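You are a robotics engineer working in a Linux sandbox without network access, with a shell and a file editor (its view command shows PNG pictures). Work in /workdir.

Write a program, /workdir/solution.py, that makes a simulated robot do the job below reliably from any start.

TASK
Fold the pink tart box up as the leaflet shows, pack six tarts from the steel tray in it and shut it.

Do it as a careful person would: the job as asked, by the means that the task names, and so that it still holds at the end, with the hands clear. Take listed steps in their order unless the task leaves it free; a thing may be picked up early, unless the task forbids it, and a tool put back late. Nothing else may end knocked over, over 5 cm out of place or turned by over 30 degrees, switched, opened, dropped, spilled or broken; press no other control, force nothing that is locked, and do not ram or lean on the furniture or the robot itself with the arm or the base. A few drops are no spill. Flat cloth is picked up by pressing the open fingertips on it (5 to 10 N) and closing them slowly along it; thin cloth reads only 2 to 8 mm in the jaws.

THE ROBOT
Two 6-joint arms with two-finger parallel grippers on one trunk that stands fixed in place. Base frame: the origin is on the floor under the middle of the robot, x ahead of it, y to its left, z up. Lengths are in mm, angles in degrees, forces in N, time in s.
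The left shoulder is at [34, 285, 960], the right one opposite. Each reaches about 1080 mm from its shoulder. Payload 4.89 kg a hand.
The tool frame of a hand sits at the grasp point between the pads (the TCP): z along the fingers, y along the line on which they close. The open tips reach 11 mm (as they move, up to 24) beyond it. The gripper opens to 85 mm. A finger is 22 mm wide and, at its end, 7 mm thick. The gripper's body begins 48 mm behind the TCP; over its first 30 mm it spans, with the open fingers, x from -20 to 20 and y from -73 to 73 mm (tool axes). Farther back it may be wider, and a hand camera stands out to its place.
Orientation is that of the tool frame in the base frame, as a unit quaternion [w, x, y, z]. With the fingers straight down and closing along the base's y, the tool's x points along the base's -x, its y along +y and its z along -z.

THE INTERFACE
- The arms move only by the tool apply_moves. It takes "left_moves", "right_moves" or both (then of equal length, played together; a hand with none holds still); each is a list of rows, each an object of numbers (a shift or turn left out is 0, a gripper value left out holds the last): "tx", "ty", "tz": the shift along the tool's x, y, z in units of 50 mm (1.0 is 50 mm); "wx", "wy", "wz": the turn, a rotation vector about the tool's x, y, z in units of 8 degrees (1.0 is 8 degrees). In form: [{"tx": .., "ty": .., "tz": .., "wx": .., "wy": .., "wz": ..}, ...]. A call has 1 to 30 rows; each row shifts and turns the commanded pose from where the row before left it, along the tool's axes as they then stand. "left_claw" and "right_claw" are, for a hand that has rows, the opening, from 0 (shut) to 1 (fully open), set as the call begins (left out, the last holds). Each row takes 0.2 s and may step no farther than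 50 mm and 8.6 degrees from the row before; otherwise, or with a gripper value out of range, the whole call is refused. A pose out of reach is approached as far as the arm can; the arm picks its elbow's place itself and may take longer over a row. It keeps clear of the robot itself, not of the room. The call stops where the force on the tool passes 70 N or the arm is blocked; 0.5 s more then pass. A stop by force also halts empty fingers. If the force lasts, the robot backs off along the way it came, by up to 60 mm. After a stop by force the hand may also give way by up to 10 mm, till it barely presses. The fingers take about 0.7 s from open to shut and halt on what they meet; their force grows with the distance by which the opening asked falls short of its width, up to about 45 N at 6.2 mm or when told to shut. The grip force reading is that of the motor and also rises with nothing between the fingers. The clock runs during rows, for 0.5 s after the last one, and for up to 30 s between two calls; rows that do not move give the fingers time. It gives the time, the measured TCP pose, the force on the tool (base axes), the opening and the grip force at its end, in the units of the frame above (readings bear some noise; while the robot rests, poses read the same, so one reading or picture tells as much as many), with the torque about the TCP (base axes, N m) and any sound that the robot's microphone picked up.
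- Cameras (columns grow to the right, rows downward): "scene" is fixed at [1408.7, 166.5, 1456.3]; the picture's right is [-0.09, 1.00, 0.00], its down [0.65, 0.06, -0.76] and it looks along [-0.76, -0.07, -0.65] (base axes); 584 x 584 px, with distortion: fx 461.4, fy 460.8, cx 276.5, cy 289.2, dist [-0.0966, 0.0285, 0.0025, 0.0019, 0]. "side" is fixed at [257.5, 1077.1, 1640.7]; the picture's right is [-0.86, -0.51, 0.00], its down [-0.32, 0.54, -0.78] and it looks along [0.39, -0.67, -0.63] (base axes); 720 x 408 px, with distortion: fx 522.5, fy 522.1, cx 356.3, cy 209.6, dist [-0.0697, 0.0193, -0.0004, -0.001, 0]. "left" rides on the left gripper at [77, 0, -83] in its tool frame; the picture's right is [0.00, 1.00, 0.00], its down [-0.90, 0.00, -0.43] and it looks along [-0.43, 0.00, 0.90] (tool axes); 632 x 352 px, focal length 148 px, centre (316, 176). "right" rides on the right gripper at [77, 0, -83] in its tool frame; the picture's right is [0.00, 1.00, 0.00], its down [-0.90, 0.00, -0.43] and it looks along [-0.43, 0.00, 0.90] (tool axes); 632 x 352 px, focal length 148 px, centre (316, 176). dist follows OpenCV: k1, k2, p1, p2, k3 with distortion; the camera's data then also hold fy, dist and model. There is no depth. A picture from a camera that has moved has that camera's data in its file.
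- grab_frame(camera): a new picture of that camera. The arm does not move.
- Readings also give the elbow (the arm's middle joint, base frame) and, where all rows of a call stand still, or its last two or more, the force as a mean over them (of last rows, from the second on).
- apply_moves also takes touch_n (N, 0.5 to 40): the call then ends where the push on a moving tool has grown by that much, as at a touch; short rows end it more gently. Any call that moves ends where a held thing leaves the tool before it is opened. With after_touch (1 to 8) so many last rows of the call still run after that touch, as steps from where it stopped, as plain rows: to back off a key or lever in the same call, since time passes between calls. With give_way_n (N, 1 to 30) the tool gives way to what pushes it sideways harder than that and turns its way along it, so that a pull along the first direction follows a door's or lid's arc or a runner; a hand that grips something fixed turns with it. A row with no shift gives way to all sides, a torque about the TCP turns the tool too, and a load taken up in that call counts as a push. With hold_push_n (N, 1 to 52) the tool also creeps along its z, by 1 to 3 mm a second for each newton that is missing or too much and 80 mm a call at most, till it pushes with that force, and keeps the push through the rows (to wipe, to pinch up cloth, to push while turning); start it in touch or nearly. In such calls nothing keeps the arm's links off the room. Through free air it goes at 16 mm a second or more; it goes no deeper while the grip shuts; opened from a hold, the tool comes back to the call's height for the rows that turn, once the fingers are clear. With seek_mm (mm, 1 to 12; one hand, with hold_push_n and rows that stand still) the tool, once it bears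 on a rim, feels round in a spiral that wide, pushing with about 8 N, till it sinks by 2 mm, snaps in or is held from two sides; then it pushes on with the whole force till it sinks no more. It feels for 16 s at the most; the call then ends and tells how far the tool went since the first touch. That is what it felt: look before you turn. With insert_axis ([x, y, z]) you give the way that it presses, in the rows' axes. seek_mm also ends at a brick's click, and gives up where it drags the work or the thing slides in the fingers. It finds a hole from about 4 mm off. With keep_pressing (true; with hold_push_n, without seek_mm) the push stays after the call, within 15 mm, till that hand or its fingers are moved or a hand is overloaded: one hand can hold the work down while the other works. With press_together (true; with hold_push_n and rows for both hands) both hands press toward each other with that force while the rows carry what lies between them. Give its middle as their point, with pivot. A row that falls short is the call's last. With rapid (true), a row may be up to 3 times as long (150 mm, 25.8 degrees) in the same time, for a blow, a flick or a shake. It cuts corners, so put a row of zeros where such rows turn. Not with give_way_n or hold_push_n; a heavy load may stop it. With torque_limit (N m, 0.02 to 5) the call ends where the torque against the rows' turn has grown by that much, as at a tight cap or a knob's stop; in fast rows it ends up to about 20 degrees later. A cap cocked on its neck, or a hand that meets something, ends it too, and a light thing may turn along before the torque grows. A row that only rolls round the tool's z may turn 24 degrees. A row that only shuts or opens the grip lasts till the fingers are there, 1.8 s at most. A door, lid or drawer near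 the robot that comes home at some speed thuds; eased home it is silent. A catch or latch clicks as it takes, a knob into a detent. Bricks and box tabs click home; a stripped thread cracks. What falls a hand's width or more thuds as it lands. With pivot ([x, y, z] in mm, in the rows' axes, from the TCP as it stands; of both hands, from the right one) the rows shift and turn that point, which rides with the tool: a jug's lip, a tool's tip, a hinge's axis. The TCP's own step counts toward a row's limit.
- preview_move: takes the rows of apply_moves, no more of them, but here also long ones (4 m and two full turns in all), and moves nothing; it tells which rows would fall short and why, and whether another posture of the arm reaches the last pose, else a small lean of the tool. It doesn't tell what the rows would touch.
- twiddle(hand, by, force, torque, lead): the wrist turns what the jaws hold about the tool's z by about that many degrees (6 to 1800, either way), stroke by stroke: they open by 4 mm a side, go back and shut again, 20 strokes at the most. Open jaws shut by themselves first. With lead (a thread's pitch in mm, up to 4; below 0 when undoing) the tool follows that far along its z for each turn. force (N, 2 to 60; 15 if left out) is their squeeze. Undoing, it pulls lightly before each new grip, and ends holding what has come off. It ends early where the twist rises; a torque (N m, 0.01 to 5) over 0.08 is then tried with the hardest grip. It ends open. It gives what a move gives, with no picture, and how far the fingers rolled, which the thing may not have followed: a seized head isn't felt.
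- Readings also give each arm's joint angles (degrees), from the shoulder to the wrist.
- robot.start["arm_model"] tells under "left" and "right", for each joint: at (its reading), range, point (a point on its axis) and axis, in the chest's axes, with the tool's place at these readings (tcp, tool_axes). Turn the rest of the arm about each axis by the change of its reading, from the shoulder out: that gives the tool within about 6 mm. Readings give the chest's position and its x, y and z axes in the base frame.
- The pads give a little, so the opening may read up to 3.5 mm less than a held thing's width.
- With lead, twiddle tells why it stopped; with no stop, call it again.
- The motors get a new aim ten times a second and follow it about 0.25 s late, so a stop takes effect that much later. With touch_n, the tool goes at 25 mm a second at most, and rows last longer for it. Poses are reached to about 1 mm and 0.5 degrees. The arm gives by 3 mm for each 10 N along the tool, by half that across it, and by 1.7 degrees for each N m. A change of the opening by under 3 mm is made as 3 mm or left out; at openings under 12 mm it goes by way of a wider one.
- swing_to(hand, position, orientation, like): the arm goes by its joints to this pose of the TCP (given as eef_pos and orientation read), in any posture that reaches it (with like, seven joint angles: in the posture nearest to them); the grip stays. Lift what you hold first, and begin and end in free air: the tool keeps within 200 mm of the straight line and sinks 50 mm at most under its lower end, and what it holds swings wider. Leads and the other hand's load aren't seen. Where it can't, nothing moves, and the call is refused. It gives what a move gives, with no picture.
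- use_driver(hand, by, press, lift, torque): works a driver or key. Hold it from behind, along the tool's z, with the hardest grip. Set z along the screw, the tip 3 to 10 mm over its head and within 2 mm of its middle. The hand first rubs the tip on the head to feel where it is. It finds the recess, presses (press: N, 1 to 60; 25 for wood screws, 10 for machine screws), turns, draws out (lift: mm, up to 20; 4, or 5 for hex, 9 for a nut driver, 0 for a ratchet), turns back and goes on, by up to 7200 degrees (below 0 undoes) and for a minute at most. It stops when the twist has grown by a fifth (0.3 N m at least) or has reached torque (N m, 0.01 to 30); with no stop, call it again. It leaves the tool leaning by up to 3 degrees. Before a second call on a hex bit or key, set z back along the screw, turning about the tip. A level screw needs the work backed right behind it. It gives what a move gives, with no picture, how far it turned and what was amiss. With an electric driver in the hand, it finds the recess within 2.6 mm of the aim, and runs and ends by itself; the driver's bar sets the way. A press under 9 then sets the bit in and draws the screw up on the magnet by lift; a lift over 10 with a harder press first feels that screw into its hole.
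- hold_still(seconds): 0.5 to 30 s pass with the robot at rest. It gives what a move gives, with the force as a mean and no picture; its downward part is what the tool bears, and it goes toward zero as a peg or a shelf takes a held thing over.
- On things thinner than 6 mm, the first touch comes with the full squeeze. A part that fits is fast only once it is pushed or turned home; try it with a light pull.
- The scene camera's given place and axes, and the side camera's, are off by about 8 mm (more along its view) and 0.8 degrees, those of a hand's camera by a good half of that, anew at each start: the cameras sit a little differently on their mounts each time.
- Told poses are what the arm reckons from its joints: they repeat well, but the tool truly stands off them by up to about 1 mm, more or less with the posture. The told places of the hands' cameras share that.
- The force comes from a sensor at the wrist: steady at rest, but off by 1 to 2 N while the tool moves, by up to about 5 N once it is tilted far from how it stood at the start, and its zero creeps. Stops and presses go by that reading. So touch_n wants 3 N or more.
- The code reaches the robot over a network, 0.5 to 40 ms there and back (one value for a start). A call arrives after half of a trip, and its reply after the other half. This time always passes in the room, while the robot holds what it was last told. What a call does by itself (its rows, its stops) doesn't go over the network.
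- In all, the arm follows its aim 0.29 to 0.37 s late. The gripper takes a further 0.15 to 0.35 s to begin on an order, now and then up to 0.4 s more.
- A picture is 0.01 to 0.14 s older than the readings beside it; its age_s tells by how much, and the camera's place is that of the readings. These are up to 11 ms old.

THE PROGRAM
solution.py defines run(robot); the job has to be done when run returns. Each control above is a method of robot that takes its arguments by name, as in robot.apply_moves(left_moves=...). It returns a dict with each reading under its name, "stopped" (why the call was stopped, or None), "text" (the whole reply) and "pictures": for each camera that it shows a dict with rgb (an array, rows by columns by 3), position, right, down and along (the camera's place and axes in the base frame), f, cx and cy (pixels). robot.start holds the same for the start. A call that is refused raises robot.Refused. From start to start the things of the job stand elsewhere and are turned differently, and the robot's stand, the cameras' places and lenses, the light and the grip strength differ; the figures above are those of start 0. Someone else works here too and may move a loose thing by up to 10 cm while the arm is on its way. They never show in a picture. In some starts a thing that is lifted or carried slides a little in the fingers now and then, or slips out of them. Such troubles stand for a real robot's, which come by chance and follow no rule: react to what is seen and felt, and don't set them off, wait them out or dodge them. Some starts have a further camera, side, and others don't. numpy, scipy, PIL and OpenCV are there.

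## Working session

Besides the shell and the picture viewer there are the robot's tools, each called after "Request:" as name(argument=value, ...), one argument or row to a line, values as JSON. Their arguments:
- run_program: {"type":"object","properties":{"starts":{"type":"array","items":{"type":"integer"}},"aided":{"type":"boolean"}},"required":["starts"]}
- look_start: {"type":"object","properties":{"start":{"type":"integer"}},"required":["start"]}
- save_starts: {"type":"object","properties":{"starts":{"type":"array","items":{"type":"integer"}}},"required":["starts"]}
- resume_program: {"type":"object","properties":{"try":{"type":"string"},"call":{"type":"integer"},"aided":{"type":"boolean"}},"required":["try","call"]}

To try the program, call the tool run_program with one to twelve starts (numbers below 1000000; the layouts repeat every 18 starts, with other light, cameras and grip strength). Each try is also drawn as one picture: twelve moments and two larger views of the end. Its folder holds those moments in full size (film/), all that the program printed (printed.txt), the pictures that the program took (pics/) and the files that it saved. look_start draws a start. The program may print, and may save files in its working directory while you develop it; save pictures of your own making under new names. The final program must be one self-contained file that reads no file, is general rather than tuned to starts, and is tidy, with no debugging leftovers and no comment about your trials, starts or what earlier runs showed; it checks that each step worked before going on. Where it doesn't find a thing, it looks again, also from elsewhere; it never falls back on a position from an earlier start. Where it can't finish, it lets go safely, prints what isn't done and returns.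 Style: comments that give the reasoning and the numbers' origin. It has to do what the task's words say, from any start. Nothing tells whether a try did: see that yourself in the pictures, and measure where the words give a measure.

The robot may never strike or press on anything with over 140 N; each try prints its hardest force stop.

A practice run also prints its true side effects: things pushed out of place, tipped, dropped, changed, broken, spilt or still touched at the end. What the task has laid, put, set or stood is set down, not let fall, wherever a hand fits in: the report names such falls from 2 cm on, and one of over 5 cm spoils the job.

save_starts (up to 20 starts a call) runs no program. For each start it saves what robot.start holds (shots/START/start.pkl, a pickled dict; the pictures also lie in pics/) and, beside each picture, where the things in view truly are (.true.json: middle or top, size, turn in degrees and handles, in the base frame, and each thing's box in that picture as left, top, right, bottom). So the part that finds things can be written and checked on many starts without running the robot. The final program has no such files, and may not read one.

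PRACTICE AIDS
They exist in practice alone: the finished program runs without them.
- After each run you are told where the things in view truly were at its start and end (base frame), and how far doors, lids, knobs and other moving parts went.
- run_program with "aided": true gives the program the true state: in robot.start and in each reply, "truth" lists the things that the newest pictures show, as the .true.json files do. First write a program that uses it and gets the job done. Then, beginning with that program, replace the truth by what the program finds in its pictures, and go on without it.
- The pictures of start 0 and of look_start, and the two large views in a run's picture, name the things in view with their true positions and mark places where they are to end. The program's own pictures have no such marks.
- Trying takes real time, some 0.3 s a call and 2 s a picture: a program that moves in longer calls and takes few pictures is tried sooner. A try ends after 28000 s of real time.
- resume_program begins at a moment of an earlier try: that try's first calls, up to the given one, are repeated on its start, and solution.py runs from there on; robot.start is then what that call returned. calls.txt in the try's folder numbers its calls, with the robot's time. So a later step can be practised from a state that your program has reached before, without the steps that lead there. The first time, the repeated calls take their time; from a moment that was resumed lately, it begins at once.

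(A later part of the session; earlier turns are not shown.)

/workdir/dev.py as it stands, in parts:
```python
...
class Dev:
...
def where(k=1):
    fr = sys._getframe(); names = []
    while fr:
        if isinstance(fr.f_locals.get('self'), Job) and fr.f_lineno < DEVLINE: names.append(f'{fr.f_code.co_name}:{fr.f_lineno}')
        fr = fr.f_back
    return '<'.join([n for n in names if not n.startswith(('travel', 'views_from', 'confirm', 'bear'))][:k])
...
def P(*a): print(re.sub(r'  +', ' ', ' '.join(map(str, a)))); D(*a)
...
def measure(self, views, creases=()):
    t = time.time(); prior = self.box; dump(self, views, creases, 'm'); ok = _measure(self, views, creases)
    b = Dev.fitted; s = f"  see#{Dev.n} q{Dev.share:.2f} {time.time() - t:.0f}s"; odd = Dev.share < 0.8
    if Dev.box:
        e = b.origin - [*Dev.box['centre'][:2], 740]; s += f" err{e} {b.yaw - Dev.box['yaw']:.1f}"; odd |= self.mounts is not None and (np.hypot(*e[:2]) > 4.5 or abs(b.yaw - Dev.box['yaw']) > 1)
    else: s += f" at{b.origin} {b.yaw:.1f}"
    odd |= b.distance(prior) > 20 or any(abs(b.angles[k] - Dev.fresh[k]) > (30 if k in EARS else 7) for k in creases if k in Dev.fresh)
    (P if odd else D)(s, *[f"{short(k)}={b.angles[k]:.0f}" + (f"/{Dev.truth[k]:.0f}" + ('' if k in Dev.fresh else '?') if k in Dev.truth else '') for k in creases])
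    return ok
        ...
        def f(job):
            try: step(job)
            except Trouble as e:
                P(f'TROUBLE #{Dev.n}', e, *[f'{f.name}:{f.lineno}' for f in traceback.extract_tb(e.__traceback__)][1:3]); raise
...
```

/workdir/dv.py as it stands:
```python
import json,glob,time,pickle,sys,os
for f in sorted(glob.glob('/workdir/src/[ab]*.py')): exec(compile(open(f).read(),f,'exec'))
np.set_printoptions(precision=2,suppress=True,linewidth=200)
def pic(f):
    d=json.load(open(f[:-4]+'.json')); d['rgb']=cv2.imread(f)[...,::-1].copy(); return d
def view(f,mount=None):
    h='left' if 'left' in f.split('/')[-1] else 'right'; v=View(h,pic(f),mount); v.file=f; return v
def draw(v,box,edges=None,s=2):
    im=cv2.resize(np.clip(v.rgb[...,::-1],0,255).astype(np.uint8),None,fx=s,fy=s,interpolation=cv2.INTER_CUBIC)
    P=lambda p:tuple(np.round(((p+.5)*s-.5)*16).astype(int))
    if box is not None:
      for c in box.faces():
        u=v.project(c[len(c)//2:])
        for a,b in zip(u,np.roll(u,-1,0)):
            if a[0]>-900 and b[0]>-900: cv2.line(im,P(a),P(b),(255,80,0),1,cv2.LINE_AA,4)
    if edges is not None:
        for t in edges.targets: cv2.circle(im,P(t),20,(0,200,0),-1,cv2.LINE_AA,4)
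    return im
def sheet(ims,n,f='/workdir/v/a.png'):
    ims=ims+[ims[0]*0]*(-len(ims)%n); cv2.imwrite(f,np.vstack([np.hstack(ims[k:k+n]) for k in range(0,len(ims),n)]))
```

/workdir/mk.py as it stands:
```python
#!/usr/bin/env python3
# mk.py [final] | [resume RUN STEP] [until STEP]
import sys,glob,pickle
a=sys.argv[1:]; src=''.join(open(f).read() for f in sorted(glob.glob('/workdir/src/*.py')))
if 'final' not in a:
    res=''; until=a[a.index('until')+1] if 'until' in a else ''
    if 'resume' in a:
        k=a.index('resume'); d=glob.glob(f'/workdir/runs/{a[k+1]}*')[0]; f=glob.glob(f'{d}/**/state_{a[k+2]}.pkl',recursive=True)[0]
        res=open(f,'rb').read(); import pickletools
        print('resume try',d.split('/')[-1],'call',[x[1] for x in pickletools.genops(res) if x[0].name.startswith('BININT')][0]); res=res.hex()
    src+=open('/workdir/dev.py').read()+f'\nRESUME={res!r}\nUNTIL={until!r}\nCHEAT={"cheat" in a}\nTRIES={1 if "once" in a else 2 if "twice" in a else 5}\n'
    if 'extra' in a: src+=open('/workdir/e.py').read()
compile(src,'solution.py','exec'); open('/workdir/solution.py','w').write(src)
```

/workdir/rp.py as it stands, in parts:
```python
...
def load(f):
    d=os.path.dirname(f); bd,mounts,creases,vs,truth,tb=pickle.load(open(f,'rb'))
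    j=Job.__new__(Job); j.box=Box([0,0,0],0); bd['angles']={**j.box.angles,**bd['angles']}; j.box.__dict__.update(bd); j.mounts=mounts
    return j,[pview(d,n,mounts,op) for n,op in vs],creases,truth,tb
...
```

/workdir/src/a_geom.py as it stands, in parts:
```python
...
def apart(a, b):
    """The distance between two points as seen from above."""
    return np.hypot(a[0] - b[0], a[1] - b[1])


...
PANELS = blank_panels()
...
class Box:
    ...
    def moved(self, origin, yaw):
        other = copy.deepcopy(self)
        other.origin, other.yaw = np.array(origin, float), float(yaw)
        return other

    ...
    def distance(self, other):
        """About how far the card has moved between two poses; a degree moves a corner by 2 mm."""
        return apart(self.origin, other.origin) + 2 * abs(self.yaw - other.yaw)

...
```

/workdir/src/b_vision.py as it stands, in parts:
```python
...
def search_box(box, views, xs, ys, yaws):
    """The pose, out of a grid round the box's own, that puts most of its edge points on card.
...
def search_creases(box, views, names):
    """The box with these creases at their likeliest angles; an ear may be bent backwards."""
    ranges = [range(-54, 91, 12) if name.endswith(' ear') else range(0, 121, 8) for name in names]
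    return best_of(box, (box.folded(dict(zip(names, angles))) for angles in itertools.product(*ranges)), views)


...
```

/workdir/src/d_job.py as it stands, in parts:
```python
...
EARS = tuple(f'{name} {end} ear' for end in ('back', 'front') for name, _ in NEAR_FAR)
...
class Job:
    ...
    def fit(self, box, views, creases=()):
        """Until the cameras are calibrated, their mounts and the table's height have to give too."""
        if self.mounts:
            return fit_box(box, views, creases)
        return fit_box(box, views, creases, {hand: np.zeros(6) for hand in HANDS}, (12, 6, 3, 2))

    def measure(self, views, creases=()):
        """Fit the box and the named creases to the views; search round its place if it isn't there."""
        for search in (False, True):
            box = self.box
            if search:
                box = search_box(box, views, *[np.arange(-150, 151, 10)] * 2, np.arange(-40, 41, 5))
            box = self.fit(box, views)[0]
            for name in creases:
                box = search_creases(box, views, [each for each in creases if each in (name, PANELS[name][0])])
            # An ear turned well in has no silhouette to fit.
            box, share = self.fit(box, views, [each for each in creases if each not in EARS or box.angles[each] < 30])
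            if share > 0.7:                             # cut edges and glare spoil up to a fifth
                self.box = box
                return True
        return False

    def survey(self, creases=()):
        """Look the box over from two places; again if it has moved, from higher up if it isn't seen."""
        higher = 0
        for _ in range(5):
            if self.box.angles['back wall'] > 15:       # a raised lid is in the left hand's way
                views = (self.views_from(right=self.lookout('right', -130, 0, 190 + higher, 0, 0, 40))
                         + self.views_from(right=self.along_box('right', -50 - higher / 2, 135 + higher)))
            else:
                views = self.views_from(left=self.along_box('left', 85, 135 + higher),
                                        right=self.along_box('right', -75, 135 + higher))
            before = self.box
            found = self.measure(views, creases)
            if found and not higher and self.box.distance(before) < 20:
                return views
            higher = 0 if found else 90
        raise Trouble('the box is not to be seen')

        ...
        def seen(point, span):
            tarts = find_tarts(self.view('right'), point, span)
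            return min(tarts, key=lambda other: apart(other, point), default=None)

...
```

View /workdir/v/a.png

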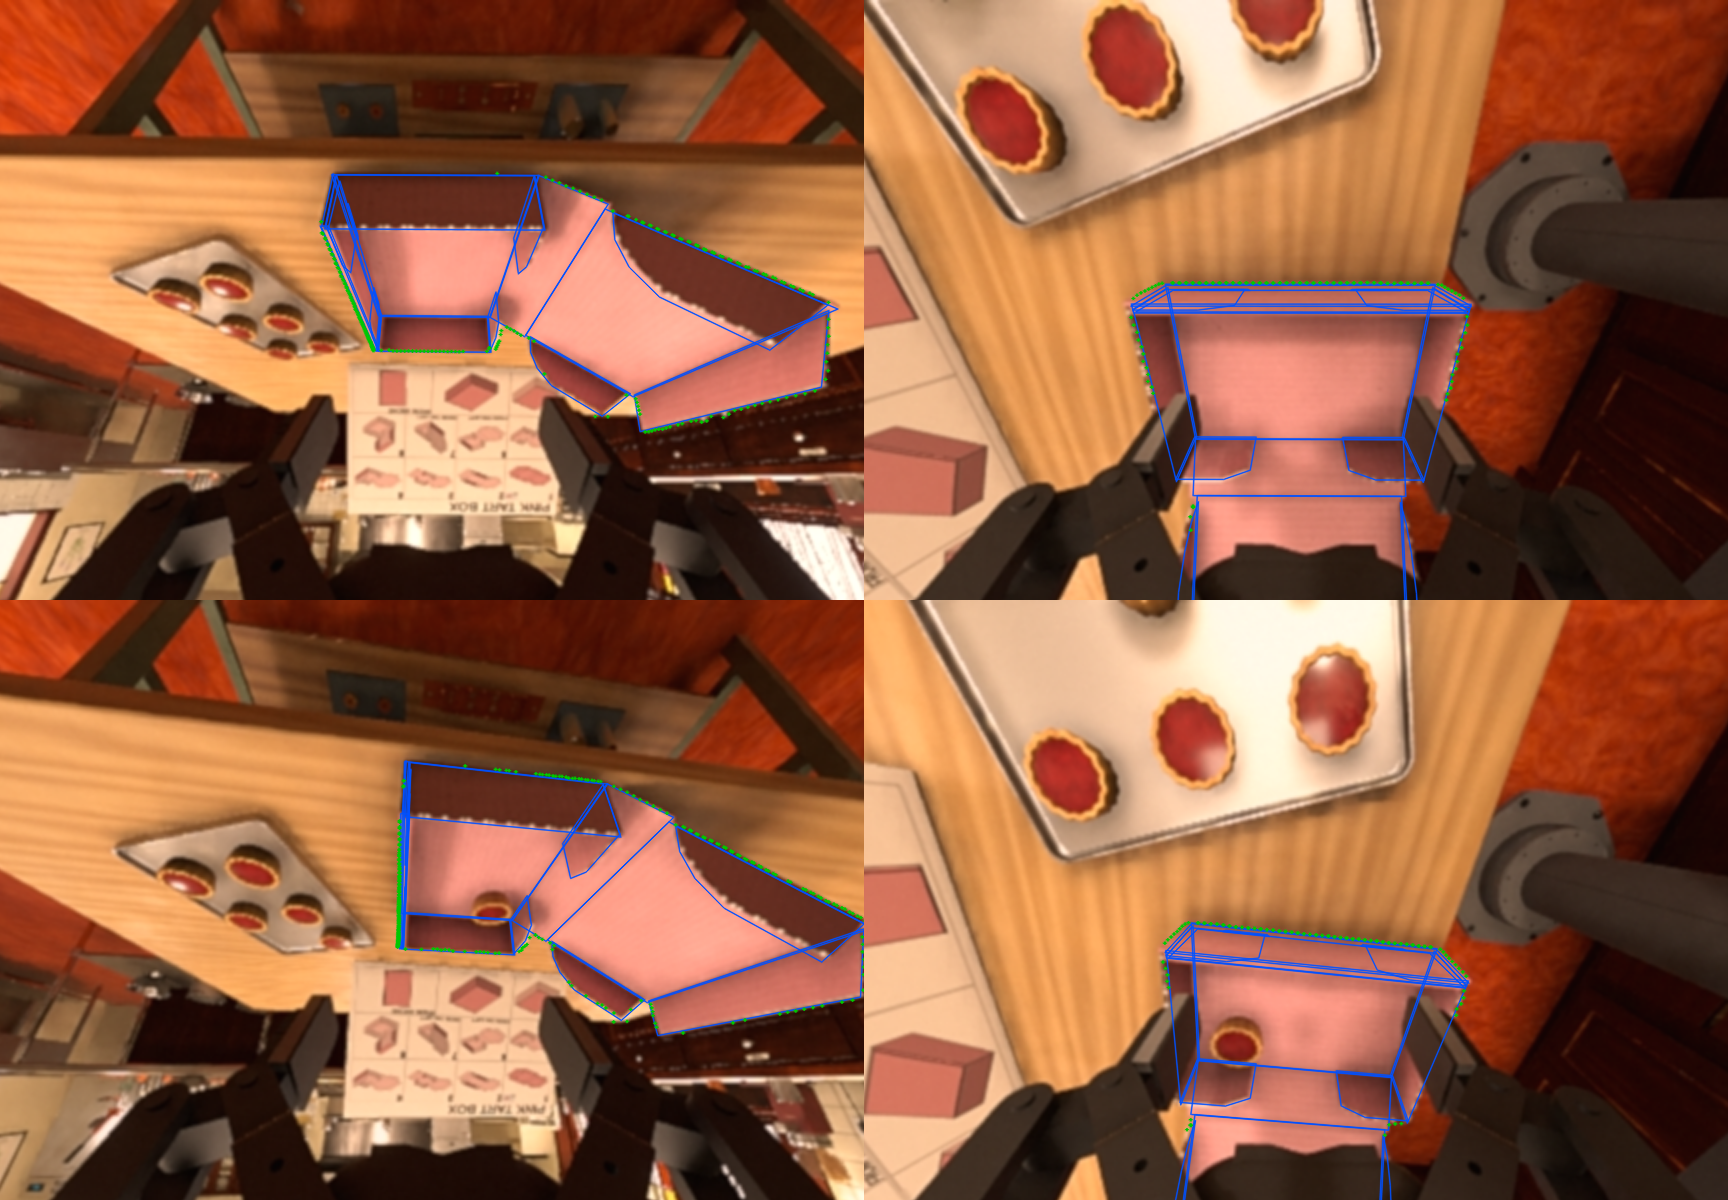

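```bash
cd /workdir && python3 - <<'EOF'
def sub(f,*pairs):
    s=open(f).read()
    for a,b in zip(pairs[::2],pairs[1::2]):
        assert s.count(a)==1,(f,a,s.count(a)); s=s.replace(a,b)
    open(f,'w').write(s)
s=open('src/d_job.py').read(); a=s.index('    def measure(self'); b=s.index('    def survey(self')
s=s[:a]+'''    def measure(self, views, creases=()):
        """Fit the box and the named creases to the views. Whether it was seen.

        Unless nearly all of its silhouette fits where it was, it is also searched for round there.
        """
        def fitted(box):
            box = self.fit(box, views)[0]
            for name in creases:
                box = search_creases(box, views, [each for each in creases if each in (name, PANELS[name][0])])
            # An ear turned well in has no silhouette to fit.
            return self.fit(box, views, [each for each in creases if each not in EARS or box.angles[each] < 30])

        box, share = fitted(self.box)
        if share < 0.8:
            found = search_box(self.box, views, *[np.arange(-150, 151, 10)] * 2, np.arange(-40, 41, 5))
            box, share = max((box, share + 0.05), fitted(found), key=lambda fit: fit[1])
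        if share > 0.65:                                # deep shade and glare can spoil a third of it
            self.box = box
        return self.box is box

'''+s[b:]
open('src/d_job.py','w').write(s)
sub('dev.py',"    b = Dev.fitted; s =","    b = self.box if ok else Dev.fitted; s =")
EOF
cat > t22.py <<'EOF'
import sys
exec(open('/workdir/rp.py').read().split("if __name__")[0])
from multiprocessing import Pool
def one(f):
    out=[]; rng=np.random.default_rng(int(f[-7:-4])+len(f))
    for r in (0,rng.uniform(20,50),rng.uniform(50,100)):
        j,vs,creases,truth,tb=load(f)
        if not tb: return f,None
        a=rng.uniform(0,6.28); j.box=j.box.moved(j.box.origin+[r*np.cos(a),r*np.sin(a),0],j.box.yaw+(r>0)*rng.uniform(-15,15)); prior=j.box
        ok=j.measure(vs,creases); b=j.box
        out.append((ok,apart(b.origin,tb['centre']),abs(b.yaw-tb['yaw']),b.distance(prior),j.mounts is not None))
    return f,np.array(out)
cv2.setNumThreads(1)
fs=[f for d in ('053_start12','053_start11','052_start14','052_start8','053_start16','052_start10') for f in sorted(glob.glob(f'runs/{d}/m*.pkl'))]
with Pool(2) as P: R=[r for r in P.map(one,fs,2) if r[1] is not None]
A=np.array([r[1] for r in R])
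for i in range(3):
    ok=A[:,i,0]>0; wrong=ok&((A[:,i,1]>np.where(A[:,i,4]>0,4.5,9))|(A[:,i,2]>1.5))
    print(i,len(A),'not found',(~ok).sum(),'wrong',wrong.sum(),[(R[k][0][5:],A[k,i,1:4].round().tolist()) for k in np.flatnonzero(wrong)])
EOF
time timeout 570 python3 t22.py
```

```text
0 143 not found 0 wrong 0 []
1 143 not found 2 wrong 0 []
2 143 not found 5 wrong 0 []
real	2m27.471s
user	4m39.258s
sys	0m8.964s
```

```bash
cd /workdir && python3 - <<'EOF'
def sub(f,*pairs):
    s=open(f).read()
    for a,b in zip(pairs[::2],pairs[1::2]):
        assert s.count(a)==1,(f,a,s.count(a)); s=s.replace(a,b)
    open(f,'w').write(s)
sub('src/d_job.py',"        Unless nearly all of its silhouette fits where it was, it is also searched for round there.\n",
"        Unless nearly all of its silhouette fits where it was, it is also searched for round there,\n        as far as someone may have moved it; a place found so has to fit clearly better.\n")
EOF
python3 mk.py final && python3 - <<'EOF'
import ast,re,collections
s=open('/workdir/solution.py').read(); t=ast.parse(s)
loads=collections.Counter(n.id for n in ast.walk(t) if isinstance(n,ast.Name) and isinstance(n.ctx,ast.Load))
loads+=collections.Counter(n.attr for n in ast.walk(t) if isinstance(n,ast.Attribute) and isinstance(n.ctx,ast.Load))
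defs={n.name for n in ast.walk(t) if isinstance(n,(ast.FunctionDef,ast.ClassDef))}|{n.id for n in ast.walk(t) if isinstance(n,ast.Name) and isinstance(n.ctx,ast.Store)}|{n.attr for n in ast.walk(t) if isinstance(n,ast.Attribute) and isinstance(n.ctx,ast.Store)}|{a.asname or a.name for n in ast.walk(t) if isinstance(n,(ast.Import,ast.ImportFrom)) for a in n.names}
print('unused',[d for d in defs if not loads[d]]); print(len(s.splitlines()),'lines; longest',max(map(len,s.splitlines())))
print(re.findall(r'open\(|pickle|truth|imwrite|start \d|trial|debug',s))
EOF
timeout 300 python3 dry.py 0 4 13; cp solution.py final_v1.py
```

```text
unused ['run', '_', '__init__', 'on_level']
1311 lines; longest 119
[]
0  [599. 170.] [648.  70.] 461 s 233 84
4  [693. 290.] [742. 190.] 478 s 240 91
13  [546. 130.] [595.  60.] 461 s 233 84
```

Request:
run_program(
  starts=[100,101,102,103,104,105],
  aided=false,
)

```text
start 100: the program ran to its end; ended at 640 s after 369 calls; force stops 0; side effects: none; picture: runs/056_start100/film.png
truly, at the start (base frame, mm): pink tart box middle [770.0, 184.0, 741.0], turned 7.0 degrees; tart middle [870.0, -203.0, 754.0], turned 91.0 degrees; pink tart box inside top [770.0, 185.0, 742.0], turned 7.0 degrees; tart middle [797.0, -174.0, 754.0], turned 137.0 degrees; tart middle [693.0, -219.0, 754.0], turned 160.0 degrees; tart middle [840.0, -278.0, 754.0], turned 68.0 degrees; tart middle [767.0, -248.0, 754.0], turned 114.0 degrees; tart middle [723.0, -144.0, 754.0], turned -177.0 degrees; pink tart box left side middle [643.0, 167.0, 741.0], turned to 0.0 degrees (shut 90.0, open 0.0); pink tart box left front ear middle [657.0, 66.0, 741.0], turned to -0.0 degrees (shut 90.0, open 0.0); pink tart box left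 back ear middle [631.0, 268.0, 741.0], turned to 0.0 degrees (shut 90.0, open 0.0); pink tart box front wall middle [783.0, 82.0, 741.0], turned to -0.0 degrees (shut 90.0, open 0.0); pink tart box wall top middle [787.0, 54.0, 741.0], turned to -0.0 degrees (shut 90.0, open 0.0); pink tart box back wall middle [757.0, 285.0, 741.0], turned to -0.0 degrees (shut 90.0, open 0.0); pink tart box inner wall middle [790.0, 25.0, 741.0], turned to 0.0 degrees (shut 90.0, open 0.0); pink tart box left lid wing middle [627.0, 370.0, 741.0], turned to 0.0 degrees (shut 90.0, open 0.0)
truly, at the end (base frame, mm): pink tart box middle [695.0, 58.0, 741.0], turned 1.0 degrees; pink tart box inside top [695.0, 60.0, 742.0], turned 1.0 degrees; tart middle [752.0, 36.0, 753.0], turned 137.0 degrees; tart middle [697.0, 35.0, 753.0], turned 115.0 degrees; tart middle [637.0, 89.0, 753.0], turned -176.0 degrees; tart middle [640.0, 34.0, 753.0], turned 161.0 degrees; pink tart box wall top middle [696.0, -15.0, 794.0], turned to 91.0 degrees (shut 90.0, open 0.0); pink tart box lid middle [695.0, 65.0, 794.0], turned to 92.3 degrees (shut 90.0, open 0.0); pink tart box lid flap middle [696.0, -8.0, 771.0], turned to 87.5 degrees (shut 90.0, open 0.0); pink tart box inner wall middle [696.0, -11.0, 768.0], turned to 88.2 degrees (shut 90.0, open 0.0); pink tart box front wall middle [696.0, -18.0, 768.0], turned to 89.5 degrees (shut 90.0, open 0.0); pink tart box left front ear middle [624.0, -15.0, 767.0], turned to 89.6 degrees (shut 90.0, open 0.0); pink tart box right front ear middle [768.0, -14.0, 767.0], turned to 89.6 degrees (shut 90.0, open 0.0); pink tart box left lid wing middle [599.0, 60.0, 773.0], turned to 93.6 degrees (shut 90.0, open 0.0); pink tart box right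 lid wing middle [791.0, 62.0, 773.0], turned to 93.9 degrees (shut 90.0, open 0.0); pink tart box left side middle [594.0, 57.0, 768.0], turned to 89.9 degrees (shut 90.0, open 0.0)
truly, parts that move: pink tart box left side turns from 90 (shut) to 0 (open) degrees: 0 at the start, -1.1 to 163.7 on the way, 89.9 at the end; pink tart box left front ear turns from 90 (shut) to 0 (open) degrees: -0 at the start, -79.8 to 164.6 on the way, 89.6 at the end; pink tart box left back ear turns from 90 (shut) to 0 (open) degrees: 0 at the start, -79.8 to 166.8 on the way, 90.4 at the end; pink tart box front wall turns from 90 (shut) to 0 (open) degrees: -0 at the start, -0.1 to 90.2 on the way, 89.5 at the end; pink tart box wall top turns from 90 (shut) to 0 (open) degrees: -0 at the start, -0 to 132 on the way, 91 at the end; pink tart box back wall turns from 90 (shut) to 0 (open) degrees: -0 at the start, -0.1 to 90.5 on the way, 87.7 at the end; pink tart box inner wall turns from 90 (shut) to 0 (open) degrees: 0 at the start, 0 to 106.8 on the way, 88.2 at the end; pink tart box left lid wing turns from 90 (shut) to 0 (open) degrees: 0 at the start, -0.3 to 172 on the way, 93.6 at the end
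Trouble: the tart has slipped out of the fingers.
The box is folded, packed with six tarts and shut.

start 101: the program ran to its end; ended at 682 s after 392 calls; force stops 0; side effects: none; picture: runs/056_start101/film.png
truly, at the start (base frame, mm): pink tart box middle [670.0, 113.0, 741.0], turned 32.0 degrees; tart middle [764.0, -316.0, 754.0], turned 85.0 degrees; pink tart box inside top [669.0, 115.0, 742.0], turned 32.0 degrees; tart middle [625.0, -241.0, 754.0], turned 177.0 degrees; tart middle [656.0, -349.0, 754.0], turned 108.0 degrees; tart middle [725.0, -387.0, 754.0], turned 62.0 degrees; tart middle [694.0, -279.0, 754.0], turned 131.0 degrees; tart middle [586.0, -312.0, 754.0], turned 154.0 degrees; pink tart box back wall middle [615.0, 200.0, 741.0], turned to -0.0 degrees (shut 90.0, open 0.0); pink tart box left side middle [562.0, 45.0, 741.0], turned to 0.0 degrees (shut 90.0, open 0.0); steel tray middle [675.0, -314.0, 746.0], turned 62.0 degrees; pink tart box front wall middle [725.0, 27.0, 741.0], turned to -0.0 degrees (shut 90.0, open 0.0); pink tart box left back ear middle [508.0, 131.0, 741.0], turned to 0.0 degrees (shut 90.0, open 0.0); pink tart box right side middle [778.0, 182.0, 741.0], turned to 0.0 degrees (shut 90.0, open 0.0); pink tart box wall top middle [740.0, 3.0, 741.0], turned to -0.0 degrees (shut 90.0, open 0.0); pink tart box left front ear middle [617.0, -41.0, 741.0], turned to -0.0 degrees (shut 90.0, open 0.0)
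truly, at the end (base frame, mm): pink tart box middle [595.0, 55.0, 741.0], turned 0.0 degrees; pink tart box inside top [595.0, 56.0, 742.0], turned 0.0 degrees; tart middle [596.0, 86.0, 753.0], turned 61.0 degrees; tart middle [650.0, 32.0, 753.0], turned 129.0 degrees; pink tart box wall top middle [596.0, -18.0, 794.0], turned to 92.7 degrees (shut 90.0, open 0.0); pink tart box lid middle [595.0, 61.0, 795.0], turned to 91.7 degrees (shut 90.0, open 0.0); pink tart box lid flap middle [596.0, -11.0, 773.0], turned to 88.0 degrees (shut 90.0, open 0.0); pink tart box inner wall middle [596.0, -15.0, 768.0], turned to 86.5 degrees (shut 90.0, open 0.0); pink tart box front wall middle [596.0, -21.0, 768.0], turned to 89.5 degrees (shut 90.0, open 0.0); pink tart box left front ear middle [524.0, -19.0, 767.0], turned to 89.6 degrees (shut 90.0, open 0.0); pink tart box right front ear middle [668.0, -18.0, 767.0], turned to 89.6 degrees (shut 90.0, open 0.0); pink tart box left lid wing middle [499.0, 57.0, 774.0], turned to 93.6 degrees (shut 90.0, open 0.0); pink tart box right lid wing middle [691.0, 58.0, 774.0], turned to 93.9 degrees (shut 90.0, open 0.0); pink tart box left side middle [494.0, 54.0, 768.0], turned to 90.0 degrees (shut 90.0, open 0.0); pink tart box right side middle [697.0, 55.0, 768.0], turned to 90.0 degrees (shut 90.0, open 0.0); pink tart box back wall middle [595.0, 131.0, 768.0], turned to 87.6 degrees (shut 90.0, open 0.0)
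truly, parts that move: pink tart box back wall turns from 90 (shut) to 0 (open) degrees: -0 at the start, -0.4 to 90.5 on the way, 87.6 at the end; pink tart box left side turns from 90 (shut) to 0 (open) degrees: 0 at the start, -1.8 to 163.9 on the way, 90 at the end; pink tart box front wall turns from 90 (shut) to 0 (open) degrees: -0 at the start, -0.1 to 90.3 on the way, 89.5 at the end; pink tart box left back ear turns from 90 (shut) to 0 (open) degrees: 0 at the start, -79.8 to 167.4 on the way, 89.5 at the end; pink tart box right side turns from 90 (shut) to 0 (open) degrees: 0 at the start, 0 to 163.7 on the way, 90 at the end; pink tart box wall top turns from 90 (shut) to 0 (open) degrees: -0 at the start, -0 to 130.1 on the way, 92.7 at the end; pink tart box left front ear turns from 90 (shut) to 0 (open) degrees: -0 at the start, -79.8 to 166.1 on the way, 89.6 at the end; pink tart box lid turns from 90 (shut) to 0 (open) degrees: -0 at the start, -0 to 92.1 on the way, 91.7 at the end
The box is folded, packed with six tarts and shut.

start 102: the program ran to its end; ended at 662 s after 378 calls; force stops 0; side effects: none; picture: runs/056_start102/film.png
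truly, at the start (base frame, mm): pink tart box middle [774.0, 215.0, 741.0], turned 15.0 degrees; tart middle [707.0, -159.0, 754.0], turned -71.0 degrees; pink tart box inside top [773.0, 217.0, 742.0], turned 15.0 degrees; tart middle [856.0, -107.0, 754.0], turned 21.0 degrees; tart middle [808.0, -208.0, 754.0], turned -2.0 degrees; tart middle [882.0, -183.0, 754.0], turned 44.0 degrees; tart middle [781.0, -133.0, 754.0], turned -25.0 degrees; tart middle [733.0, -234.0, 754.0], turned -48.0 degrees; pink tart box left back ear middle [624.0, 280.0, 741.0], turned to 0.0 degrees (shut 90.0, open 0.0); pink tart box left side middle [651.0, 182.0, 741.0], turned to 0.0 degrees (shut 90.0, open 0.0); pink tart box left lid wing middle [607.0, 380.0, 741.0], turned to 0.0 degrees (shut 90.0, open 0.0); steel tray middle [794.0, -171.0, 746.0], turned -71.0 degrees; pink tart box left front ear middle [678.0, 84.0, 741.0], turned to -0.0 degrees (shut 90.0, open 0.0); pink tart box back wall middle [747.0, 314.0, 741.0], turned to -0.0 degrees (shut 90.0, open 0.0); pink tart box lid middle [722.0, 408.0, 741.0], turned to 0.0 degrees (shut 90.0, open 0.0); pink tart box front wall middle [801.0, 117.0, 741.0], turned to -0.0 degrees (shut 90.0, open 0.0)
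truly, at the end (base frame, mm): pink tart box middle [700.0, 121.0, 741.0], turned -8.0 degrees; tart middle [759.0, 145.0, 753.0], turned 37.0 degrees; pink tart box inside top [701.0, 122.0, 742.0], turned -8.0 degrees; tart middle [703.0, 150.0, 753.0], turned 14.0 degrees; pink tart box wall top middle [691.0, 48.0, 794.0], turned to 90.1 degrees (shut 90.0, open 0.0); pink tart box lid middle [701.0, 127.0, 794.0], turned to 92.1 degrees (shut 90.0, open 0.0); pink tart box lid flap middle [692.0, 56.0, 772.0], turned to 87.7 degrees (shut 90.0, open 0.0); pink tart box inner wall middle [691.0, 52.0, 768.0], turned to 89.1 degrees (shut 90.0, open 0.0); pink tart box front wall middle [691.0, 46.0, 768.0], turned to 89.5 degrees (shut 90.0, open 0.0); pink tart box left front ear middle [620.0, 58.0, 767.0], turned to 89.6 degrees (shut 90.0, open 0.0); pink tart box right front ear middle [762.0, 39.0, 767.0], turned to 89.6 degrees (shut 90.0, open 0.0); pink tart box left lid wing middle [606.0, 136.0, 774.0], turned to 93.5 degrees (shut 90.0, open 0.0); pink tart box right lid wing middle [796.0, 111.0, 774.0], turned to 93.8 degrees (shut 90.0, open 0.0); pink tart box left side middle [600.0, 134.0, 768.0], turned to 89.9 degrees (shut 90.0, open 0.0); pink tart box right side middle [801.0, 108.0, 768.0], turned to 89.9 degrees (shut 90.0, open 0.0); pink tart box back wall middle [711.0, 197.0, 768.0], turned to 87.6 degrees (shut 90.0, open 0.0)
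truly, parts that move: pink tart box left back ear turns from 90 (shut) to 0 (open) degrees: 0 at the start, -79.8 to 166.3 on the way, 89.5 at the end; pink tart box left side turns from 90 (shut) to 0 (open) degrees: 0 at the start, -1.5 to 163.6 on the way, 89.9 at the end; pink tart box left lid wing turns from 90 (shut) to 0 (open) degrees: 0 at the start, -1.8 to 172 on the way, 93.5 at the end; pink tart box left front ear turns from 90 (shut) to 0 (open) degrees: -0 at the start, -79.8 to 167.6 on the way, 89.6 at the end; pink tart box back wall turns from 90 (shut) to 0 (open) degrees: -0 at the start, -0.1 to 90.5 on the way, 87.6 at the end; pink tart box lid turns from 90 (shut) to 0 (open) degrees: 0 at the start, -0.4 to 92.1 on the way, 92.1 at the end; pink tart box front wall turns from 90 (shut) to 0 (open) degrees: -0 at the start, -0.1 to 90.1 on the way, 89.5 at the end; pink tart box inner wall turns from 90 (shut) to 0 (open) degrees: -0 at the start, -0 to 106.4 on the way, 89.1 at the end
Trouble: the box has been moved.
The box is folded, packed with six tarts and shut.

start 103: the program ran to its end; ended at 628 s after 361 calls; force stops 0; side effects: none; picture: runs/056_start103/film.png
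truly, at the start (base frame, mm): pink tart box middle [659.0, 216.0, 741.0], turned -12.0 degrees; tart middle [784.0, -193.0, 754.0], turned -12.0 degrees; pink tart box inside top [659.0, 217.0, 742.0], turned -12.0 degrees; tart middle [631.0, -155.0, 754.0], turned -104.0 degrees; tart middle [688.0, -252.0, 754.0], turned -35.0 degrees; tart middle [765.0, -270.0, 754.0], turned 11.0 degrees; tart middle [708.0, -174.0, 754.0], turned -58.0 degrees; tart middle [612.0, -233.0, 754.0], turned -81.0 degrees; pink tart box left side middle [534.0, 241.0, 741.0], turned to 0.0 degrees (shut 90.0, open 0.0); pink tart box front wall middle [639.0, 116.0, 741.0], turned to -0.0 degrees (shut 90.0, open 0.0); pink tart box back wall middle [679.0, 316.0, 741.0], turned to -0.0 degrees (shut 90.0, open 0.0); pink tart box left front ear middle [514.0, 141.0, 741.0], turned to -0.0 degrees (shut 90.0, open 0.0); pink tart box wall top middle [633.0, 88.0, 741.0], turned to -0.0 degrees (shut 90.0, open 0.0); pink tart box left back ear middle [554.0, 341.0, 741.0], turned to 0.0 degrees (shut 90.0, open 0.0); pink tart box inner wall middle [627.0, 59.0, 741.0], turned to -0.0 degrees (shut 90.0, open 0.0); pink tart box right side middle [784.0, 191.0, 741.0], turned to 0.0 degrees (shut 90.0, open 0.0)
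truly, at the end (base frame, mm): pink tart box middle [596.0, 58.0, 741.0], turned 0.0 degrees; tart middle [652.0, 91.0, 753.0], turned -11.0 degrees; pink tart box inside top [596.0, 59.0, 742.0], turned 0.0 degrees; tart middle [596.0, 91.0, 753.0], turned 12.0 degrees; tart middle [652.0, 37.0, 753.0], turned -57.0 degrees; tart middle [596.0, 37.0, 753.0], turned -34.0 degrees; tart middle [540.0, 89.0, 753.0], turned -103.0 degrees; tart middle [538.0, 34.0, 753.0], turned -80.0 degrees; pink tart box wall top middle [596.0, -15.0, 794.0], turned to 92.8 degrees (shut 90.0, open 0.0); pink tart box lid middle [596.0, 64.0, 794.0], turned to 92.3 degrees (shut 90.0, open 0.0); pink tart box lid flap middle [596.0, -8.0, 772.0], turned to 87.4 degrees (shut 90.0, open 0.0); pink tart box inner wall middle [596.0, -12.0, 768.0], turned to 86.4 degrees (shut 90.0, open 0.0); pink tart box front wall middle [596.0, -18.0, 768.0], turned to 89.5 degrees (shut 90.0, open 0.0); pink tart box left front ear middle [524.0, -16.0, 767.0], turned to 89.6 degrees (shut 90.0, open 0.0); pink tart box right front ear middle [668.0, -15.0, 767.0], turned to 89.6 degrees (shut 90.0, open 0.0); pink tart box left lid wing middle [500.0, 60.0, 774.0], turned to 93.4 degrees (shut 90.0, open 0.0)
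truly, parts that move: pink tart box left side turns from 90 (shut) to 0 (open) degrees: 0 at the start, -1.3 to 163.7 on the way, 90.2 at the end; pink tart box front wall turns from 90 (shut) to 0 (open) degrees: -0 at the start, -0.1 to 90 on the way, 89.5 at the end; pink tart box back wall turns from 90 (shut) to 0 (open) degrees: -0 at the start, -0.6 to 90.5 on the way, 87.7 at the end; pink tart box left front ear turns from 90 (shut) to 0 (open) degrees: -0 at the start, -79.8 to 165.3 on the way, 89.6 at the end; pink tart box wall top turns from 90 (shut) to 0 (open) degrees: -0 at the start, -0 to 129.6 on the way, 92.8 at the end; pink tart box left back ear turns from 90 (shut) to 0 (open) degrees: 0 at the start, -79.8 to 165.9 on the way, 89.5 at the end; pink tart box inner wall turns from 90 (shut) to 0 (open) degrees: -0 at the start, -0 to 107.2 on the way, 86.4 at the end; pink tart box right side turns from 90 (shut) to 0 (open) degrees: 0 at the start, 0 to 163.5 on the way, 90 at the end
The box is folded, packed with six tarts and shut.

start 104: the program ran to its end; ended at 659 s after 362 calls; force stops 0; side effects: none; picture: runs/056_start104/film.png
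truly, at the start (base frame, mm): pink tart box middle [812.0, 78.0, 741.0], turned -6.0 degrees; tart middle [945.0, -288.0, 754.0], turned -135.0 degrees; pink tart box inside top [813.0, 80.0, 742.0], turned -6.0 degrees; tart middle [866.0, -207.0, 754.0], turned -158.0 degrees; tart middle [946.0, -209.0, 754.0], turned 179.0 degrees; tart middle [944.0, -367.0, 754.0], turned -89.0 degrees; tart middle [864.0, -365.0, 754.0], turned -66.0 degrees; tart middle [865.0, -286.0, 754.0], turned -112.0 degrees; pink tart box left back ear middle [695.0, 192.0, 741.0], turned to 0.0 degrees (shut 90.0, open 0.0); pink tart box left side middle [685.0, 91.0, 741.0], turned to 0.0 degrees (shut 90.0, open 0.0); pink tart box left lid wing middle [715.0, 292.0, 741.0], turned to 0.0 degrees (shut 90.0, open 0.0); pink tart box left front ear middle [676.0, -11.0, 741.0], turned to -0.0 degrees (shut 90.0, open 0.0); pink tart box back wall middle [822.0, 180.0, 741.0], turned to -0.0 degrees (shut 90.0, open 0.0); pink tart box lid middle [832.0, 277.0, 741.0], turned to 0.0 degrees (shut 90.0, open 0.0); pink tart box front wall middle [803.0, -23.0, 741.0], turned to -0.0 degrees (shut 90.0, open 0.0); steel tray middle [905.0, -287.0, 746.0], turned 179.0 degrees
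truly, at the end (base frame, mm): pink tart box middle [745.0, 56.0, 741.0], turned 0.0 degrees; tart middle [801.0, 87.0, 753.0], turned 178.0 degrees; pink tart box inside top [745.0, 58.0, 742.0], turned 0.0 degrees; tart middle [745.0, 88.0, 753.0], turned -135.0 degrees; tart middle [803.0, 35.0, 753.0], turned -89.0 degrees; tart middle [745.0, 34.0, 753.0], turned -158.0 degrees; tart middle [688.0, 89.0, 753.0], turned -113.0 degrees; tart middle [690.0, 36.0, 753.0], turned -63.0 degrees; pink tart box wall top middle [745.0, -17.0, 794.0], turned to 89.5 degrees (shut 90.0, open 0.0); pink tart box lid middle [745.0, 63.0, 795.0], turned to 91.7 degrees (shut 90.0, open 0.0); pink tart box lid flap middle [745.0, -10.0, 773.0], turned to 88.0 degrees (shut 90.0, open 0.0); pink tart box inner wall middle [745.0, -14.0, 768.0], turned to 89.7 degrees (shut 90.0, open 0.0); pink tart box front wall middle [745.0, -20.0, 768.0], turned to 89.5 degrees (shut 90.0, open 0.0); pink tart box right front ear middle [817.0, -17.0, 767.0], turned to 89.6 degrees (shut 90.0, open 0.0); pink tart box left front ear middle [673.0, -17.0, 767.0], turned to 89.6 degrees (shut 90.0, open 0.0); pink tart box right lid wing middle [841.0, 59.0, 774.0], turned to 94.1 degrees (shut 90.0, open 0.0)
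truly, parts that move: pink tart box left back ear turns from 90 (shut) to 0 (open) degrees: 0 at the start, -79.8 to 166.9 on the way, 89.5 at the end; pink tart box left side turns from 90 (shut) to 0 (open) degrees: 0 at the start, -1.1 to 163.8 on the way, 90.2 at the end; pink tart box left lid wing turns from 90 (shut) to 0 (open) degrees: 0 at the start, -1.2 to 172 on the way, 93.8 at the end; pink tart box left front ear turns from 90 (shut) to 0 (open) degrees: -0 at the start, -79.8 to 165.8 on the way, 89.6 at the end; pink tart box back wall turns from 90 (shut) to 0 (open) degrees: -0 at the start, -0.1 to 90.5 on the way, 87.6 at the end; pink tart box lid turns from 90 (shut) to 0 (open) degrees: 0 at the start, -0.3 to 92.1 on the way, 91.7 at the end; pink tart box front wall turns from 90 (shut) to 0 (open) degrees: -0 at the start, -0.1 to 90.2 on the way, 89.5 at the end; pink tart box inner wall turns from 90 (shut) to 0 (open) degrees: -0 at the start, -0 to 107.2 on the way, 89.7 at the end
Trouble: the tart has slipped out of the fingers.
Trouble: the tart has slipped out of the fingers.
The box is folded, packed with six tarts and shut.

start 105: the program ran to its end; ended at 657 s after 370 calls; force stops 0; side effects: none; picture: runs/056_start105/film.png
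truly, at the start (base frame, mm): pink tart box middle [820.0, 205.0, 741.0], turned 19.0 degrees; tart middle [989.0, -107.0, 754.0], turned -5.0 degrees; pink tart box inside top [820.0, 206.0, 742.0], turned 19.0 degrees; tart middle [979.0, -186.0, 754.0], turned 18.0 degrees; tart middle [822.0, -166.0, 754.0], turned -74.0 degrees; tart middle [833.0, -86.0, 754.0], turned -97.0 degrees; tart middle [901.0, -176.0, 754.0], turned -28.0 degrees; tart middle [911.0, -97.0, 754.0], turned -51.0 degrees; pink tart box left back ear middle [667.0, 259.0, 741.0], turned to 0.0 degrees (shut 90.0, open 0.0); pink tart box left side middle [699.0, 163.0, 741.0], turned to 0.0 degrees (shut 90.0, open 0.0); pink tart box left lid wing middle [643.0, 359.0, 741.0], turned to 0.0 degrees (shut 90.0, open 0.0); pink tart box back wall middle [787.0, 301.0, 741.0], turned to -0.0 degrees (shut 90.0, open 0.0); pink tart box left front ear middle [733.0, 67.0, 741.0], turned to -0.0 degrees (shut 90.0, open 0.0); pink tart box lid middle [756.0, 393.0, 741.0], turned to 0.0 degrees (shut 90.0, open 0.0); pink tart box front wall middle [853.0, 108.0, 741.0], turned to -0.0 degrees (shut 90.0, open 0.0); pink tart box wall top middle [863.0, 81.0, 741.0], turned to -0.0 degrees (shut 90.0, open 0.0)
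truly, at the end (base frame, mm): pink tart box middle [745.0, 79.0, 741.0], turned 0.0 degrees; tart middle [801.0, 110.0, 753.0], turned -9.0 degrees; pink tart box inside top [745.0, 80.0, 742.0], turned 0.0 degrees; tart middle [744.0, 110.0, 753.0], turned 18.0 degrees; tart middle [801.0, 55.0, 753.0], turned -52.0 degrees; tart middle [745.0, 56.0, 753.0], turned -30.0 degrees; tart middle [689.0, 110.0, 753.0], turned -98.0 degrees; tart middle [690.0, 56.0, 753.0], turned -75.0 degrees; pink tart box wall top middle [745.0, 6.0, 794.0], turned to 94.6 degrees (shut 90.0, open 0.0); pink tart box lid middle [745.0, 85.0, 794.0], turned to 92.2 degrees (shut 90.0, open 0.0); pink tart box lid flap middle [745.0, 13.0, 772.0], turned to 87.5 degrees (shut 90.0, open 0.0); pink tart box inner wall middle [745.0, 9.0, 767.0], turned to 84.6 degrees (shut 90.0, open 0.0); pink tart box front wall middle [745.0, 3.0, 768.0], turned to 89.5 degrees (shut 90.0, open 0.0); pink tart box left front ear middle [673.0, 6.0, 767.0], turned to 89.6 degrees (shut 90.0, open 0.0); pink tart box right front ear middle [817.0, 6.0, 767.0], turned to 89.6 degrees (shut 90.0, open 0.0); pink tart box left lid wing middle [649.0, 82.0, 774.0], turned to 93.9 degrees (shut 90.0, open 0.0)
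truly, parts that move: pink tart box left back ear turns from 90 (shut) to 0 (open) degrees: 0 at the start, -79.8 to 167.9 on the way, 89.5 at the end; pink tart box left side turns from 90 (shut) to 0 (open) degrees: 0 at the start, -1.5 to 163.7 on the way, 90.1 at the end; pink tart box left lid wing turns from 90 (shut) to 0 (open) degrees: 0 at the start, -1.4 to 172 on the way, 93.9 at the end; pink tart box back wall turns from 90 (shut) to 0 (open) degrees: -0 at the start, -3.1 to 90.5 on the way, 87.7 at the end; pink tart box left front ear turns from 90 (shut) to 0 (open) degrees: -0 at the start, -79.8 to 165.6 on the way, 89.6 at the end; pink tart box lid turns from 90 (shut) to 0 (open) degrees: 0 at the start, -0.3 to 92.2 on the way, 92.2 at the end; pink tart box front wall turns from 90 (shut) to 0 (open) degrees: -0 at the start, -0.1 to 90.3 on the way, 89.5 at the end; pink tart box wall top turns from 90 (shut) to 0 (open) degrees: -0 at the start, -0 to 131.6 on the way, 94.6 at the end
Trouble: the tart is no longer there.
The box is folded, packed with six tarts and shut.
```

```bash
cd /workdir; cat > chk.py <<'EOF'
# chk.py RUN: the last look into the box and the two last looks at the shut box
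import sys,glob,cv2,numpy as np
rows=[]
for d in sorted(glob.glob(f'runs/{sys.argv[1]}_*')):
    fs=sorted(f for f in glob.glob(d+'/pics/*right.png'))[-4:]
    ims=[cv2.imread(f)[30:290,140:540] for f in (fs[0],fs[2],fs[3])]
    cv2.putText(ims[0],d.split('_')[-1],(4,18),0,.6,(255,255,255),2); rows.append(np.hstack(ims))
cv2.imwrite('v/a.png',np.vstack(rows))
EOF
python3 chk.py 056; ls runs/056_start102 runs/056_start102/film
```

```text
runs/056_start102:
calls.txt
film
film.png
pics
printed.txt
solution.py

runs/056_start102/film:
00_0s.png
01_32s.png
02_56s.png
03_92s.png
04_117s.png
05_150s.png
06_192s.png
07_246s.png
08_308s.png
09_433s.png
10_538s.png
11_662s.png
```

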